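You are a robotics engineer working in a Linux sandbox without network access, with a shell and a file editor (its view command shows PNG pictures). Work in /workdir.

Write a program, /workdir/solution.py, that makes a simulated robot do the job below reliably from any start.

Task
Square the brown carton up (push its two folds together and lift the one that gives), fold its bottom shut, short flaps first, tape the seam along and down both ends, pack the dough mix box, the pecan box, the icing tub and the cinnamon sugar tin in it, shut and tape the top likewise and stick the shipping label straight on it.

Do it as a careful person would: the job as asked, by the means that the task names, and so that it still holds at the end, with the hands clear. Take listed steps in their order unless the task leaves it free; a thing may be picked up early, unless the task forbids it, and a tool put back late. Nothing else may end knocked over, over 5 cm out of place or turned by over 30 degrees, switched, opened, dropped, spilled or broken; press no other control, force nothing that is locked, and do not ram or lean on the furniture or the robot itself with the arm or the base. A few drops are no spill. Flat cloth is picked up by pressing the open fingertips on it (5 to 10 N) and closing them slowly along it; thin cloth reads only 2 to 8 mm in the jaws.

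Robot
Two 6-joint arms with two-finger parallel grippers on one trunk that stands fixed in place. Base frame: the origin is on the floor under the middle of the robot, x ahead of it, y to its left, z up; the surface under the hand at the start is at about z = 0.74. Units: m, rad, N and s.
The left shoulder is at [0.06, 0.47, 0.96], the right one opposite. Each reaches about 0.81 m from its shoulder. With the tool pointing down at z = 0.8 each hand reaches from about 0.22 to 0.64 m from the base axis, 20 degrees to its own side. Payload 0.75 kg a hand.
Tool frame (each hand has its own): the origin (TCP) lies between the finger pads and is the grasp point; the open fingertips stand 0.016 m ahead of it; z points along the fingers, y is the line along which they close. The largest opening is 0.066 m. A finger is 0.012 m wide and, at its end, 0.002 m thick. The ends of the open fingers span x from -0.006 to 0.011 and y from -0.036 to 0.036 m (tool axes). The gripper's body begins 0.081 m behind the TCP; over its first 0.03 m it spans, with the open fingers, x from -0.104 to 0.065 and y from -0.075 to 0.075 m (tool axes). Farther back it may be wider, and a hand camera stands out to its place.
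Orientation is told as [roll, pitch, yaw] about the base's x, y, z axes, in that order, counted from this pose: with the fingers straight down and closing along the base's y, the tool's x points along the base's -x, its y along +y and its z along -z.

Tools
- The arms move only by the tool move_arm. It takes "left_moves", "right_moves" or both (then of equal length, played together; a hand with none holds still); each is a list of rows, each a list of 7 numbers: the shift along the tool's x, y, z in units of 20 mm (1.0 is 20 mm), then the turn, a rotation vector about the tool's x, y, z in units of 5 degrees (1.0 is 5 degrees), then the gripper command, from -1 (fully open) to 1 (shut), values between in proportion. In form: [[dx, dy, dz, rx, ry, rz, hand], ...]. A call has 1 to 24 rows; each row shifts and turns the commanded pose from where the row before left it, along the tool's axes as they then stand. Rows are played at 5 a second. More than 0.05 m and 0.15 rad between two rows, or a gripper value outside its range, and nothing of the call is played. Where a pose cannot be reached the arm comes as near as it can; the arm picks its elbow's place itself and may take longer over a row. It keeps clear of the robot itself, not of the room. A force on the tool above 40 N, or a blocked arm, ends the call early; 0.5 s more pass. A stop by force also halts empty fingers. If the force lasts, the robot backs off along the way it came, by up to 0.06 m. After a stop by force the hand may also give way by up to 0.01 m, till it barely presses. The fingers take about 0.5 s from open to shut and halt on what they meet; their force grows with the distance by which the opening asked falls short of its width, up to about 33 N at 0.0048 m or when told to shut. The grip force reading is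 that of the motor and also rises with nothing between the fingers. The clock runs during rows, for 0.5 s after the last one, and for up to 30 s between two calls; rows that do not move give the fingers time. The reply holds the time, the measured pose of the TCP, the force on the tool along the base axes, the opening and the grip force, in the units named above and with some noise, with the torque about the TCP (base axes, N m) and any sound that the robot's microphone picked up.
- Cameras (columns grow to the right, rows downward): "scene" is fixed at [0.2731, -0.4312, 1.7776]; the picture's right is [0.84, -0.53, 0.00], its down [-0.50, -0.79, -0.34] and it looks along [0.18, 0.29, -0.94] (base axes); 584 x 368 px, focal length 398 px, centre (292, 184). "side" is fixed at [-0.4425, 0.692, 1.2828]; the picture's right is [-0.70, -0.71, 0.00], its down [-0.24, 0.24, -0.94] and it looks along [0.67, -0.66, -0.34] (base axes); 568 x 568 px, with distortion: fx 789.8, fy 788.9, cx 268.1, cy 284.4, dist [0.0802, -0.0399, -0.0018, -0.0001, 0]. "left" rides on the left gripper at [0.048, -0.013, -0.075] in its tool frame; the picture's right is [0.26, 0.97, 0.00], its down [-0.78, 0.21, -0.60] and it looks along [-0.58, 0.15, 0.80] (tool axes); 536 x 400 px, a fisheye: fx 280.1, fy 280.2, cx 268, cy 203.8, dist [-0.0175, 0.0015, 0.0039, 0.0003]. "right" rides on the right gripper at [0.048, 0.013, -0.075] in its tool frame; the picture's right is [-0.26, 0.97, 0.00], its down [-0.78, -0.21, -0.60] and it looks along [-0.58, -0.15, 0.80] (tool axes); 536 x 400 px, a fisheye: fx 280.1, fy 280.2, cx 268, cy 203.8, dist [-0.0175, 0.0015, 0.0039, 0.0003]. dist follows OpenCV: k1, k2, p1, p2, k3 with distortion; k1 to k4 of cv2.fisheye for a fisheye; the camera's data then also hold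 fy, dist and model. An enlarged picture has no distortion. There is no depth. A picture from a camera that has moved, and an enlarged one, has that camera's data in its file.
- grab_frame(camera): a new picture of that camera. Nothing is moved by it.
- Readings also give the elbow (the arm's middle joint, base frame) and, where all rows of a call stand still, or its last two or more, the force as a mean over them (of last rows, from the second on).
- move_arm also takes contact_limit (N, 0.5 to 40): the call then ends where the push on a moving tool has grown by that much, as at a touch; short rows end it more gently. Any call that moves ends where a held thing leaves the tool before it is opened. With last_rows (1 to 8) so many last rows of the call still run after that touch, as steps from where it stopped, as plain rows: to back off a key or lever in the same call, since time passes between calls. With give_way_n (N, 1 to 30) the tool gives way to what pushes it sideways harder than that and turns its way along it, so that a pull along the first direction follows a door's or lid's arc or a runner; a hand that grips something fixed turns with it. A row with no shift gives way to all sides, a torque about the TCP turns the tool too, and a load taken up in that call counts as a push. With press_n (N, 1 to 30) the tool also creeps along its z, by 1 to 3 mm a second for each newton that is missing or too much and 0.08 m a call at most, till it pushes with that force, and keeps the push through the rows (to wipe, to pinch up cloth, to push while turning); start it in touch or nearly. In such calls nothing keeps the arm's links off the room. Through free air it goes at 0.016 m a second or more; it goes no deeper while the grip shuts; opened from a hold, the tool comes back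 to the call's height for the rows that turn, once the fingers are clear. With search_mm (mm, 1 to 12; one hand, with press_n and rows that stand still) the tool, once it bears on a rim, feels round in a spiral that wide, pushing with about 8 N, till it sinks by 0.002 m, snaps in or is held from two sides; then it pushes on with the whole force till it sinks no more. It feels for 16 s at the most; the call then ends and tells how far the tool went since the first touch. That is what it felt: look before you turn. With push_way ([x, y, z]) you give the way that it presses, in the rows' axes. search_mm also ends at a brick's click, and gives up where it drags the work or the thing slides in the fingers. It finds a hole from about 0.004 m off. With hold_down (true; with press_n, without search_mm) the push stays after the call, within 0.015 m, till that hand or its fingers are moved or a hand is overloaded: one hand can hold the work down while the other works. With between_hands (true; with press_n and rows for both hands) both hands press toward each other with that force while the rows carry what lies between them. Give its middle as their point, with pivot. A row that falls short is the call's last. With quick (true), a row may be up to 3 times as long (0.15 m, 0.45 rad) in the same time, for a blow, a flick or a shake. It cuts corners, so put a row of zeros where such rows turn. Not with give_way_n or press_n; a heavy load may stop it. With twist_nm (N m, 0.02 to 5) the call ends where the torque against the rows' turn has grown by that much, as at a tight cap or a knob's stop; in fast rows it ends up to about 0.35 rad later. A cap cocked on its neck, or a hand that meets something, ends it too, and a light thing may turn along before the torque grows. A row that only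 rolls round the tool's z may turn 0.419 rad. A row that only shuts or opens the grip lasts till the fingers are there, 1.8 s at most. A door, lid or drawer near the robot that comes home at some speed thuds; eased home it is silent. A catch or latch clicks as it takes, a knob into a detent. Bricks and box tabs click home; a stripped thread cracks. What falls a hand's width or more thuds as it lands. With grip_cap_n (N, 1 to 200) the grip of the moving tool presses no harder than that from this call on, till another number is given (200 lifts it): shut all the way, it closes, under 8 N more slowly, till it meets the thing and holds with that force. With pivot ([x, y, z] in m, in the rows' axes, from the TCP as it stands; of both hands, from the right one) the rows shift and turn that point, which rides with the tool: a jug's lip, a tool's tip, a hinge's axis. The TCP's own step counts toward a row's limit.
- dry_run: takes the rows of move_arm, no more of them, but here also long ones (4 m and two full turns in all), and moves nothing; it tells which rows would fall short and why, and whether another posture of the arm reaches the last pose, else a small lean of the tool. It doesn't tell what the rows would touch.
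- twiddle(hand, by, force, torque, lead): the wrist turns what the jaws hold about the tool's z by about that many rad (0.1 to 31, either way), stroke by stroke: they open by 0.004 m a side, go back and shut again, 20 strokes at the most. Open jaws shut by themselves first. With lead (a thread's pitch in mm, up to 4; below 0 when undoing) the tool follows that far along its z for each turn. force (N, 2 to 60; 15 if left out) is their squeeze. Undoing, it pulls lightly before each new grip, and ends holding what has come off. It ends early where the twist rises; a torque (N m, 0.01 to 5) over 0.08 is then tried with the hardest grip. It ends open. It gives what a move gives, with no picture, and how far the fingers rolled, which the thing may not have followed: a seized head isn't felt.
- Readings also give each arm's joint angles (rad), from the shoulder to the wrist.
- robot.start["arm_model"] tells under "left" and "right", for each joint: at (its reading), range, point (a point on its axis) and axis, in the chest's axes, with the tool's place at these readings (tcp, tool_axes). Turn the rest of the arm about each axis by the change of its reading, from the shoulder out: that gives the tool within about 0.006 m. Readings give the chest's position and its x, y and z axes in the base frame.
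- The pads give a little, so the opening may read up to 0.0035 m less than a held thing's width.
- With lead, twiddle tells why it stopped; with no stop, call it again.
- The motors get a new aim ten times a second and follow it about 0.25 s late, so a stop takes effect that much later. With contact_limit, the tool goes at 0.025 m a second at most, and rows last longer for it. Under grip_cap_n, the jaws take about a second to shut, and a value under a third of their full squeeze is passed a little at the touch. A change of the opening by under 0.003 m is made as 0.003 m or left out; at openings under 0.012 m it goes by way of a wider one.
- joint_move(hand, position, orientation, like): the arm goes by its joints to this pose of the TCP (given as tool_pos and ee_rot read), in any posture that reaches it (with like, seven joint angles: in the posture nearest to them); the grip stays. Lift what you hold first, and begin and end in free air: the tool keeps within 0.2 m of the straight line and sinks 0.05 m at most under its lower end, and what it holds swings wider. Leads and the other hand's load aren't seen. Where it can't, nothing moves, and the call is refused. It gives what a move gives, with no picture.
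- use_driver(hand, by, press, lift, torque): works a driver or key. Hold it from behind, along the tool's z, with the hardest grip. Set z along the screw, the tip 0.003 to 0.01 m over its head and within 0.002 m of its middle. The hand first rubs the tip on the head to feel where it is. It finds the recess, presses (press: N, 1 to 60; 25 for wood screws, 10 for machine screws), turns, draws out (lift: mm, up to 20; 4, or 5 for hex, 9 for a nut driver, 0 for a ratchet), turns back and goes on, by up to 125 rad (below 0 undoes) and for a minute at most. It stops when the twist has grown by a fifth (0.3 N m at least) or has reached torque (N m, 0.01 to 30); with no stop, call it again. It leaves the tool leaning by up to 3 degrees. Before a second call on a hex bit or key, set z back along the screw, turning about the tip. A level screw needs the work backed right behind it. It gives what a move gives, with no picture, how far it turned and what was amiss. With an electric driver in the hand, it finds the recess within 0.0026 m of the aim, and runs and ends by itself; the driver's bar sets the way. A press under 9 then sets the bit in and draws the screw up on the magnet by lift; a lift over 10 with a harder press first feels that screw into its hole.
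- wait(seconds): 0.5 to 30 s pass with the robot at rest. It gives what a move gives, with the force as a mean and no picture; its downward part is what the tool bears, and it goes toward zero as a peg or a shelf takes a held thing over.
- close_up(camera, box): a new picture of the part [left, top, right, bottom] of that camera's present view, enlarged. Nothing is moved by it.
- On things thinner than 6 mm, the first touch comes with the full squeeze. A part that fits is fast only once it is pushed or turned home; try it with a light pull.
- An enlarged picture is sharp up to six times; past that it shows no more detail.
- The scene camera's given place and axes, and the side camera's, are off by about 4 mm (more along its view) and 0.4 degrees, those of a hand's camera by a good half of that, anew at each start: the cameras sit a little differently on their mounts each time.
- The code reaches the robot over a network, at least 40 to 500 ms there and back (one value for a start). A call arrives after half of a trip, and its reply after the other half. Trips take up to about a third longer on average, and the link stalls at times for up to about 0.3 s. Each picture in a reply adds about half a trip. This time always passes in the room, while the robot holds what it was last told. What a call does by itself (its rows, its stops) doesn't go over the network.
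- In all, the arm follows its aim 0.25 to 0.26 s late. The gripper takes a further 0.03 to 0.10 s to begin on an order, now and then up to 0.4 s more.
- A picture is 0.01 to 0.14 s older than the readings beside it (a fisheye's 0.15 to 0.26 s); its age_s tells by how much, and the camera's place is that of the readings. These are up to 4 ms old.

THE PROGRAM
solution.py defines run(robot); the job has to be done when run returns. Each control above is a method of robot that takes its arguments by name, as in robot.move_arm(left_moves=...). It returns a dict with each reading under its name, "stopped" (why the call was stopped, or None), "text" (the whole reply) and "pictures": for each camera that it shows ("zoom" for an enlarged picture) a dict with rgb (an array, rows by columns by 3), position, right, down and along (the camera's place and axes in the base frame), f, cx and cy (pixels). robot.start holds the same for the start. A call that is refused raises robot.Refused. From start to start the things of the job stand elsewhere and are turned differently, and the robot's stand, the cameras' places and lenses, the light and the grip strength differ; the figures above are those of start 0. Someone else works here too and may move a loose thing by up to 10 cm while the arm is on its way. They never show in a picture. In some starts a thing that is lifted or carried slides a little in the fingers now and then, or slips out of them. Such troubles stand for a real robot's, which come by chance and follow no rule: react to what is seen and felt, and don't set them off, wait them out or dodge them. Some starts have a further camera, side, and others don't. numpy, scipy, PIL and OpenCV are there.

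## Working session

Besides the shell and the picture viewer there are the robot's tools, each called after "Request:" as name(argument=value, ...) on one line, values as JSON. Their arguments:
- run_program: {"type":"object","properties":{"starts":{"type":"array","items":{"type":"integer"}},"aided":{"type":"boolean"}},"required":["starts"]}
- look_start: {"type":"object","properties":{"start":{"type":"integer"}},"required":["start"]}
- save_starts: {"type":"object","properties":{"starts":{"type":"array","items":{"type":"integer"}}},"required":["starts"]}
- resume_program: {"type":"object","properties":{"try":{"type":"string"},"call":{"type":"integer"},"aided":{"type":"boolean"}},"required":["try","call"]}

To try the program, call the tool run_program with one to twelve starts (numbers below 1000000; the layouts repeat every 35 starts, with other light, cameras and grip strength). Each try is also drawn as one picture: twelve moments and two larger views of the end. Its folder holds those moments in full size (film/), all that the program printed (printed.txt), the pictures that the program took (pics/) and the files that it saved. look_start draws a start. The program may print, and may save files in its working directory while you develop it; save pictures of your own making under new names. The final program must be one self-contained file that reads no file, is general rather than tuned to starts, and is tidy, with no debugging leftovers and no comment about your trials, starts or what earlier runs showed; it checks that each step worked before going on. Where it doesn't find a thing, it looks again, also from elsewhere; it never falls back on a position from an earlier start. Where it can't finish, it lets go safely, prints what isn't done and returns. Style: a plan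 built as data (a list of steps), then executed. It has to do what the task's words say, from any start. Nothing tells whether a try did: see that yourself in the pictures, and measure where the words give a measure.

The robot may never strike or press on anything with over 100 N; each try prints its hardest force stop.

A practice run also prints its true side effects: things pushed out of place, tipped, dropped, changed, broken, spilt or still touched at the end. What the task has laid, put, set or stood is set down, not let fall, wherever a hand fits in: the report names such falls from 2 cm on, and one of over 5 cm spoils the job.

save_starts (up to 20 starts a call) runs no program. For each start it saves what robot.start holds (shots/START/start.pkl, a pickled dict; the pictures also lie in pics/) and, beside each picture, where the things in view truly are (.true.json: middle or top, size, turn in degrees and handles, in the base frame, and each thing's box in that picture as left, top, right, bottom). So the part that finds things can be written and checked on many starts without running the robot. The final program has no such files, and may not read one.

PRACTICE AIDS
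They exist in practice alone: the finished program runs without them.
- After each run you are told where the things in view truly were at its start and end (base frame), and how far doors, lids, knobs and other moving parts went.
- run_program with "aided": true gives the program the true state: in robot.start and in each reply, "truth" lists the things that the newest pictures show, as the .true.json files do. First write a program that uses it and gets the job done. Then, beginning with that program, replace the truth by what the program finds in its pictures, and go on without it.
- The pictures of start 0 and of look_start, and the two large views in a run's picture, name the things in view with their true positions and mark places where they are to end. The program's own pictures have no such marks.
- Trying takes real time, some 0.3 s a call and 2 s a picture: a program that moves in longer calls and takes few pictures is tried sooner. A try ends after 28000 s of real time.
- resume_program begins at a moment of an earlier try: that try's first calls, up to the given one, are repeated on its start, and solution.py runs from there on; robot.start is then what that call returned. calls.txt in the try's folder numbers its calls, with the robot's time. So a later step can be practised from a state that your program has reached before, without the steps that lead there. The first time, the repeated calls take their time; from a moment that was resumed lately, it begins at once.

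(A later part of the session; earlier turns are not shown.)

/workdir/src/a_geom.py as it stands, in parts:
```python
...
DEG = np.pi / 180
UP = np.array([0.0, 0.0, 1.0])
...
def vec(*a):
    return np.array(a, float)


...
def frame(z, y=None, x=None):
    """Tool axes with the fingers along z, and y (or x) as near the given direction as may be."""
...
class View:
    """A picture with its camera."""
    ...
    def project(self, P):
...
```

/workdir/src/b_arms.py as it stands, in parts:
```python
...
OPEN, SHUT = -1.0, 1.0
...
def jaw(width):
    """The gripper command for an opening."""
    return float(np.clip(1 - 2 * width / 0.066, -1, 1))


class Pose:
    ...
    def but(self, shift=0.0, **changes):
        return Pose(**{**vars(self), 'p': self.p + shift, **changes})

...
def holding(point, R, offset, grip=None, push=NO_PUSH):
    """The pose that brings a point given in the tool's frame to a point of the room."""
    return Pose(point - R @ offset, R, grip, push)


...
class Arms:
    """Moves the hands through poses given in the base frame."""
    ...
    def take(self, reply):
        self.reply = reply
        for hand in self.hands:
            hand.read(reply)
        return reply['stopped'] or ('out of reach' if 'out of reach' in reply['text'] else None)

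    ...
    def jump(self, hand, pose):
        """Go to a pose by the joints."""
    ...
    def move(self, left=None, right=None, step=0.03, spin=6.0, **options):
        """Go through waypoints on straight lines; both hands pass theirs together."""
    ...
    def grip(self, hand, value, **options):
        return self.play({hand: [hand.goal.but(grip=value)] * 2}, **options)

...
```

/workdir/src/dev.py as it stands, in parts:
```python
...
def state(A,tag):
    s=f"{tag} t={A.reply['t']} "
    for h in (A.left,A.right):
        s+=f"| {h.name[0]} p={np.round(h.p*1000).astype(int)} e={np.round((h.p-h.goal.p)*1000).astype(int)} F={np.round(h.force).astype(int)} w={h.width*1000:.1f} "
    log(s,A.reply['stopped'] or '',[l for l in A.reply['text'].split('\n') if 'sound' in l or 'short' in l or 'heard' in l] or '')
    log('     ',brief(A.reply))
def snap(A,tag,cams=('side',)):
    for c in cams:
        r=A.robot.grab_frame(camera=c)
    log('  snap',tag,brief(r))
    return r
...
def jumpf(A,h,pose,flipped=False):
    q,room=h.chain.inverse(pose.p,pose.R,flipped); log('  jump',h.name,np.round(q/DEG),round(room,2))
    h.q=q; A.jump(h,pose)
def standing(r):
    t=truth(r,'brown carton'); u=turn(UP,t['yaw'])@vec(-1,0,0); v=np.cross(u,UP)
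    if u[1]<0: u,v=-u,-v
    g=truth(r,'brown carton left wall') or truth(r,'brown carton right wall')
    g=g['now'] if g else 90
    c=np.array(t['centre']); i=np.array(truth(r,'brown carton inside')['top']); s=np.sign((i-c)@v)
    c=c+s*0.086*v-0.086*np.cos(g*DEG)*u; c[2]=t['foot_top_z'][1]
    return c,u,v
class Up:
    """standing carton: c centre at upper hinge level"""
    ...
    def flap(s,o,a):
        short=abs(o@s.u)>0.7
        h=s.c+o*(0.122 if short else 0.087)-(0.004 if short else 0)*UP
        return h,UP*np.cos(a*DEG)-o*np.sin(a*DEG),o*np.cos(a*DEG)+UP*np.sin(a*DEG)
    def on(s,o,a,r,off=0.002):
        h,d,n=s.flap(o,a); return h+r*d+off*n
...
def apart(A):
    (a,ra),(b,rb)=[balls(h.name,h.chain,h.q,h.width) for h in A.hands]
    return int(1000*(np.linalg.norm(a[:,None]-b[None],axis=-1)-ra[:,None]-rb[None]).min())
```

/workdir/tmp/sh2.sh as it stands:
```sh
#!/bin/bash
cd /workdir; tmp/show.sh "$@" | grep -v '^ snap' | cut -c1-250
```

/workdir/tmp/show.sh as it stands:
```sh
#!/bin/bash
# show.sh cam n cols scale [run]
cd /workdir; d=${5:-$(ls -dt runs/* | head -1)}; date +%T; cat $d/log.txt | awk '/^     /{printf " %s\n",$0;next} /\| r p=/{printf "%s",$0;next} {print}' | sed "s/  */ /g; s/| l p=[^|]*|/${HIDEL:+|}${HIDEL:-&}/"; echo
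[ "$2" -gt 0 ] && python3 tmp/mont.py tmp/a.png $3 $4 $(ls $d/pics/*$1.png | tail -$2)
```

Request:
resume_program(try="033_start24", call=84, aided=true)

```text
start 24: the program ran to its end; ended at 149 s after 57 calls; force stops 0; side effects: kit carton left bottom is still touched; kit carton right bottom is still touched; kit carton does not stay where it was left; picture: runs/039_start24/film.png
truly, at the start (base frame, m): brown carton middle [0.382, -0.01, 0.742], turned -92.0 degrees; dough mix box middle [0.395, 0.377, 0.779], turned -72.0 degrees; brown carton inside top [0.332, -0.008, 0.828], turned -92.0 degrees; pecan box middle [0.33, 0.262, 0.771], turned -72.0 degrees; icing tub middle [0.302, 0.378, 0.774], turned -75.0 degrees; cinnamon sugar tin middle [0.424, 0.265, 0.78], turned -75.0 degrees; shipping label middle [0.524, 0.175, 0.815], turned -99.0 degrees; brown carton left wall middle [0.383, 0.026, 0.749], turned to 2.0 degrees (shut 90.0, open 0.0); brown carton left bottom flap middle [0.288, 0.029, 0.749], turned to 0.0 degrees (shut 90.0, open 0.0); brown carton front bottom flap middle [0.283, -0.006, 0.742], turned to 0.0 degrees (shut 90.0, open 0.0); packing board middle [0.361, 0.323, 0.742], turned -75.0 degrees; brown carton back wall middle [0.375, -0.179, 0.752], turned to 178.0 degrees (shut 90.0, open 0.0); brown carton back bottom flap middle [0.277, -0.176, 0.752], turned to 0.0 degrees (shut 90.0, open 0.0); brown carton left top flap middle [0.478, 0.022, 0.749], turned to 0.0 degrees (shut 90.0, open 0.0); brown carton front top flap middle [0.481, -0.013, 0.742], turned to 0.0 degrees (shut 90.0, open 0.0); brown carton back top flap middle [0.474, -0.183, 0.752], turned to 0.0 degrees (shut 90.0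, open 0.0)
truly, at the end (base frame, m): brown carton middle [0.328, -0.174, 0.982], turned -86.0 degrees; dough mix box middle [0.395, 0.377, 0.779], turned -72.0 degrees; brown carton inside top [0.415, -0.182, 1.03], turned -86.0 degrees; pecan box middle [0.33, 0.262, 0.771], turned -72.0 degrees; icing tub middle [0.302, 0.378, 0.774], turned -75.0 degrees; cinnamon sugar tin middle [0.424, 0.265, 0.78], turned -75.0 degrees; shipping label middle [0.524, 0.175, 0.815], turned -99.0 degrees; brown carton left wall middle [0.407, -0.054, 1.013], turned to 87.9 degrees (shut 90.0, open 0.0); brown carton front bottom flap middle [0.345, -0.198, 1.074], turned to 22.3 degrees (shut 90.0, open 0.0); brown carton left bottom flap middle [0.409, -0.11, 1.054], turned to 88.1 degrees (shut 90.0, open 0.0); brown carton right bottom flap middle [0.422, -0.264, 1.019], turned to 78.7 degrees (shut 90.0, open 0.0); brown carton back bottom flap middle [0.503, -0.195, 1.077], turned to -1.3 degrees (shut 90.0, open 0.0); brown carton back wall middle [0.502, -0.169, 0.982], turned to 92.1 degrees (shut 90.0, open 0.0); brown carton left top flap middle [0.406, -0.03, 0.922], turned to 0.0 degrees (shut 90.0, open 0.0); brown carton right wall middle [0.422, -0.289, 0.95], turned to 87.9 degrees (shut 90.0, open 0.0); brown carton back top flap middle [0.5, -0.144, 0.886], turned to 0.8 degrees (shut 90.0, open 0.0)
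truly, parts that move: brown carton left wall turns from 90 (shut) to 0 (open) degrees: 2 at the start, 2 to 88.9 on the way, 87.9 at the end; brown carton left bottom flap turns from 90 (shut) to 0 (open) degrees: 0 at the start, 0 to 100.6 on the way, 88.1 at the end; brown carton front bottom flap turns from 90 (shut) to 0 (open) degrees: 0 at the start, -3.7 to 60.7 on the way, 22.3 at the end; brown carton back wall turns from 90 (shut) to 0 (open) degrees: 178 at the start, 91.1 to 178 on the way, 92.1 at the end; brown carton back bottom flap turns from 90 (shut) to 0 (open) degrees: 0 at the start, -8.6 to 0 on the way, -1.3 at the end; brown carton left top flap turns from 90 (shut) to 0 (open) degrees: 0 at the start, 0 to 0 on the way, 0 at the end; brown carton front top flap turns from 90 (shut) to 0 (open) degrees: 0 at the start, 0 to 0.6 on the way, 0.5 at the end; brown carton back top flap turns from 90 (shut) to 0 (open) degrees: 0 at the start, -0.6 to 2.4 on the way, 0.8 at the end
```

```bash
cd /workdir; tmp/sh2.sh zoom 15 5 0.5
```

```text
14:47:48
[[ 0.977 0.0345 -0.2106]
 [ 0.0634 -0.9892 0.1319]
 [-0.2038 -0.1422 -0.9686]]
 jump right [ 23. 11. 71. 12. 106. -157.] 0.31
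 jump left [ 44. 19. 83. 56. 45. -73.] 0.89
beside apart203 t=108.7 | l p=[ 387 -23 1010] e=[-2 1 0] F=[1 0 4] w=65.9 | r p=[ 399 -281 1026] e=[ 1 -2 2] F=[2 0 4] w=65.6 BOX[0.308, -0.166, 0.881] yaw-88.0 tilt90 lw=83.3 rw=83.3
to 10 apart162 t=110.4 | l p=[ 394 -44 1007] e=[ 4 4 -2] F=[-9 12 0] w=65.9 | r p=[ 400 -258 1023] e=[ 3 -4 0] F=[-9 -7 -2] w=65.9 BOX[0.299, -0.173, 0.881] yaw-82.0 tilt90 lbf=6.4 lw=83.2 rbf=6.6 rw=83.2
to 30 apart129 t=112.0 | l p=[ 401 -62 1002] e=[10 8 1] F=[-8 14 0] w=65.6 | r p=[ 401 -241 1018] e=[ 5 -10 2] F=[-10 -10 0] w=65.9 BOX[0.299, -0.174, 0.881] yaw-82.0 tilt90 lbf=20.8 lw=83.2 rbf=22.9 rw=83.2
to 60 apart77 t=114.1 | l p=[403 -87 984] e=[11 7 6] F=[-7 14 5] w=65.6 | r p=[ 400 -213 995] e=[ 6 -8 4] F=[ 3 -3 11] w=65.9 BOX[0.3, -0.175, 0.881] yaw-82.0 tilt90 Kbf=-5.8 fbf=-3.7 lbf=47.1 lw=83.8 rbf=56.2 rw=83.8
to 80 apart56 t=115.7 | l p=[406 -97 970] e=[14 7 14] F=[-5 12 10] w=64.8 | r p=[ 399 -203 975] e=[ 5 -7 7] F=[ 2 -2 15] w=65.9 BOX[0.301, -0.178, 0.881] yaw-83.0 tilt90 Kbf=-8.6 Ktf=2.4 fbf=-3.4 lbf=62.6 lw=85.9 rbf=75.2 rw=85.9
to 97 apart46 t=117.3 | l p=[ 393 -107 941] e=[ 1 -2 3] F=[ 2 -3 6] w=65.9 | r p=[ 397 -198 949] e=[ 2 -3 2] F=[ 3 -1 8] w=65.6 BOX[0.303, -0.178, 0.881] yaw-84.0 tilt90 Ktf=2.1 lbf=92.2 lw=87.7 rbf=98.7 rw=87.7
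wedge apart27 t=120.2 | l p=[ 392 -106 935] e=[ 0 -2 -2] F=[1 0 4] w=65.9 | r p=[ 395 -174 933] e=[2 0 4] F=[2 0 9] w=65.3 BOX[0.303, -0.177, 0.881] yaw-84.0 tilt90 Ktf=2 lbf=98.2 lw=87.7 rbf=102.2 rw=87.7
left off apart97 t=123.1 | l p=[372 -14 985] e=[ 0 1 -2] F=[ 10 -10 -2] w=65.9 | r p=[ 394 -174 932] e=[0 1 2] F=[3 1 6] w=65.3 BOX[0.302, -0.177, 0.881] yaw-84.0 tilt90 lbf=100.3 lw=87.8 rbf=102.4 rw=87.8
 jump left [ 58. 8. 98. 41. 32. 126.] 0.85
around apart65 t=128.8 | l p=[294 -92 980] e=[ 1 2 -1] F=[-5 10 1] w=39.7 | r p=[ 394 -174 930] e=[0 1 1] F=[0 0 5] w=65.3 BOX[0.302, -0.177, 0.881] yaw-84.0 tilt90 lbf=100.5 lw=87.8 rbf=102.9 rw=87.8
pinch apart83 t=130.1 | l p=[289 -94 981] e=[-3 -1 -1] F=[-7 11 -1] w=2.4 | r p=[ 394 -174 931] e=[1 0 1] F=[1 0 6] w=65.1 BOX[0.303, -0.178, 0.881] yaw-84.0 tilt90 lbf=100.2 lw=88 rbf=103 rw=88
bend 20 apart58 t=132.3 | l p=[303 -93 978] e=[-5 -1 -2] F=[-9 11 1] w=2.7 | r p=[ 395 -175 930] e=[ 1 -1 1] F=[1 0 5] w=65.1 BOX[0.303, -0.179, 0.882] yaw-84.0 tilt90 fbf=16.1 lbf=100.3 lw=88.2 rbf=103.4 rw=88.2
bend 45 apart43 t=135.1 | l p=[320 -91 967] e=[-4 -1 -2] F=[-12 12 1] w=2.7 | r p=[ 395 -175 930] e=[ 1 -1 1] F=[2 0 5] w=65.1 BOX[0.303, -0.179, 0.883] yaw-84.0 tilt91 fbf=39.6 lbf=100.5 lw=88.4 rbf=103.8 rw=88.4
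bend 70 apart54 t=137.8 | l p=[329 -91 952] e=[-5 -1 0] F=[-12 11 4] w=3.2 | r p=[ 395 -175 929] e=[ 2 -1 -1] F=[2 0 4] w=64.5 BOX[0.301, -0.18, 0.885] yaw-84.0 tilt91 fbf=60.7 lbf=100.6 lw=88.9 rbf=105.4 rw=88.9
left out apart94 t=145.0 | l p=[ 353 -7 1018] e=[ 1 1 -1] F=[ 11 -10 -2] w=30.5 | r p=[ 394 -175 928] e=[ 1 -1 -2] F=[ 0 -2 3] w=64.0 BOX[0.301, -0.177, 0.881] yaw-85.0 tilt90 fbf=29.7 lbf=99.8 lw=88.2 rbf=104.2 rw=88.2
right out apart148 t=148.5 | l p=[ 352 -7 1018] e=[ 0 2 -1] F=[ 9 -8 -3] w=30.5 | r p=[ 422 -194 1054] e=[ 1 -2 -2] F=[-15 -8 -9] w=64.3 BOX[0.328, -0.174, 0.982] yaw-86.0 tilt90 fbf=22.3 lbf=88.1 lw=87.9 rbf=78.7 rw=87.9
```

View /workdir/tmp/a.png

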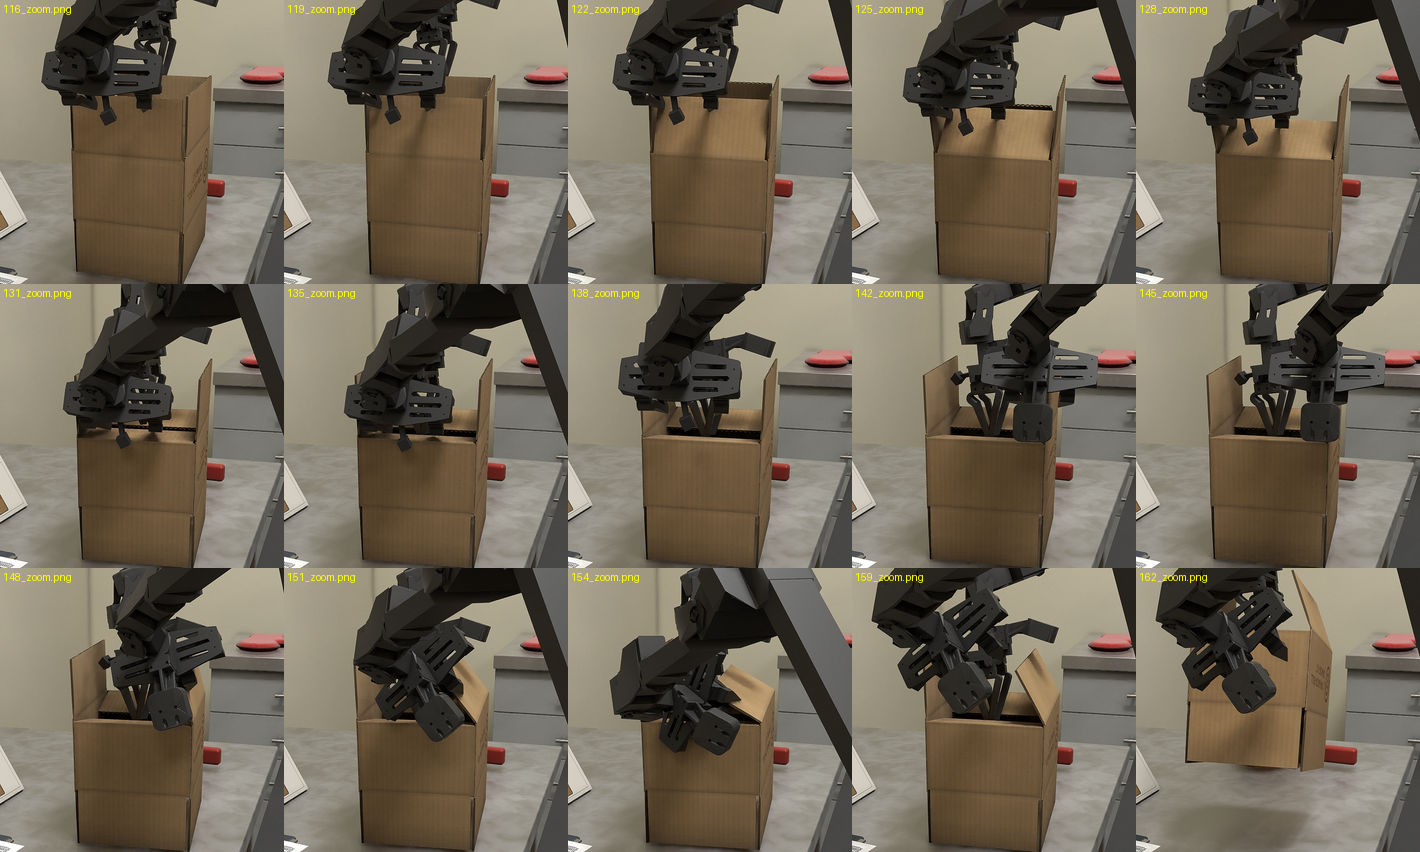

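```bash
cd /workdir; tail -6 runs/039_start24/calls.txt
cat > src/exp21.py <<'E'
def run(robot):
    A=Arms(robot); L,R=A.left,A.right
    A.jump(L,L.goal); A.jump(R,R.goal)
    r=snap(A,'',('scene','side')); S=View(r['pictures']['side'])
    c,u,v=standing(r); B=Up(c,u,v)
    def see(t):
        r=A.reply; a=robot.grab_frame(camera='scene')['truth']; b=robot.close_up(camera='side',box=list(np.r_[S.project(c)-140,S.project(c)+140]))['truth']
        A.reply=dict(r,truth=list({x['name']:x for x in a+b}.values())); state(A,t+' apart%d'%apart(A)); return A.reply
    A.move(left=L.goal.but(0.1*u+0.08*UP))
    A.grip(R,SHUT); see('shut')
    A.move(right=R.goal.but(-0.13*R.goal.R[:,2]),step=0.01); r=see('right out')
    c,u,v=standing(r); B=Up(c,u,v)
    def pinch(s,o,b,grip,back=0,T=52):
        h,d,n=B.flap(o,b); z=-d*np.cos(T*DEG)-s*u*np.sin(T*DEG)
        return holding(h+0.038*d+s*0.072*u-back*z,frame(z,x=-s*u),vec(0.004,0,0.016),grip)
    A.move(right=R.goal.but(-0.15*u+0.03*UP,grip=OPEN))
    jumpf(A,R,pinch(-1,v,0,OPEN,0.10))
    A.move(right=pinch(-1,v,0,jaw(0.04)),step=0.015); see('around')
    A.grip(R,SHUT); see('pinch')
    for b0,b in ((0,20),(20,45),(45,75)):
        if A.move(right=[pinch(-1,v,x,SHUT) for x in np.linspace(b0,b,4)],spin=4): return
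        see('bend %d'%b)
    A.move(right=[pinch(-1,v,x,SHUT) for x in np.linspace(75,40,4)],spin=4); A.grip(R,jaw(0.03))
    A.move(right=pinch(-1,v,40,jaw(0.03),0.10),step=0.015); r=see('right out')
    c,u,v=standing(r); B=Up(c,u,v)
    def fl(s,o,a,r=0.062,off=0.003,T=50):
        z=-UP*np.cos(T*DEG)-s*u*np.sin(T*DEG)-0.25*o*np.cos(a*DEG)
        return holding(B.on(o,a,r,off),frame(z,x=s*u),vec(0.004,0,0.016),SHUT)
    A.grip(R,SHUT);A.grip(L,SHUT)
    jumpf(A,R,fl(-1,v,25,off=0.03).but(0.05*UP))
    jumpf(A,L,fl(1,-v,25,off=0.03).but(0.05*UP))
    A.move(right=fl(-1,v,25,off=0.015),left=fl(1,-v,25,off=0.015)); see('beside')
    a0=25
    def both(a0,a1,**k):
        xs=np.linspace(a0,a1,4)
        return A.move(right=[fl(-1,v,x,**k) for x in xs],left=[fl(1,-v,x,**k) for x in xs],step=0.01)
    for a in (45,65,80,90,97):
        s=both(a0,a); a0=a; see('to %d'%a)
        if s: return
    A.take(robot.wait(seconds=10))
    both(97,40,off=0.01); see('back')
    A.move(left=L.goal.but(0.1*u+0.05*UP),right=R.goal.but(-0.1*u+0.05*UP)); see('off')
E
cat src/a_geom.py src/b_arms.py src/c_room.py src/dev.py src/exp21.py > solution.py
```

```text
136 145.0 s move_arm
137 145.0 s grab_frame
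138 145.1 s close_up
139 148.5 s move_arm
140 148.6 s grab_frame
141 148.7 s close_up
```

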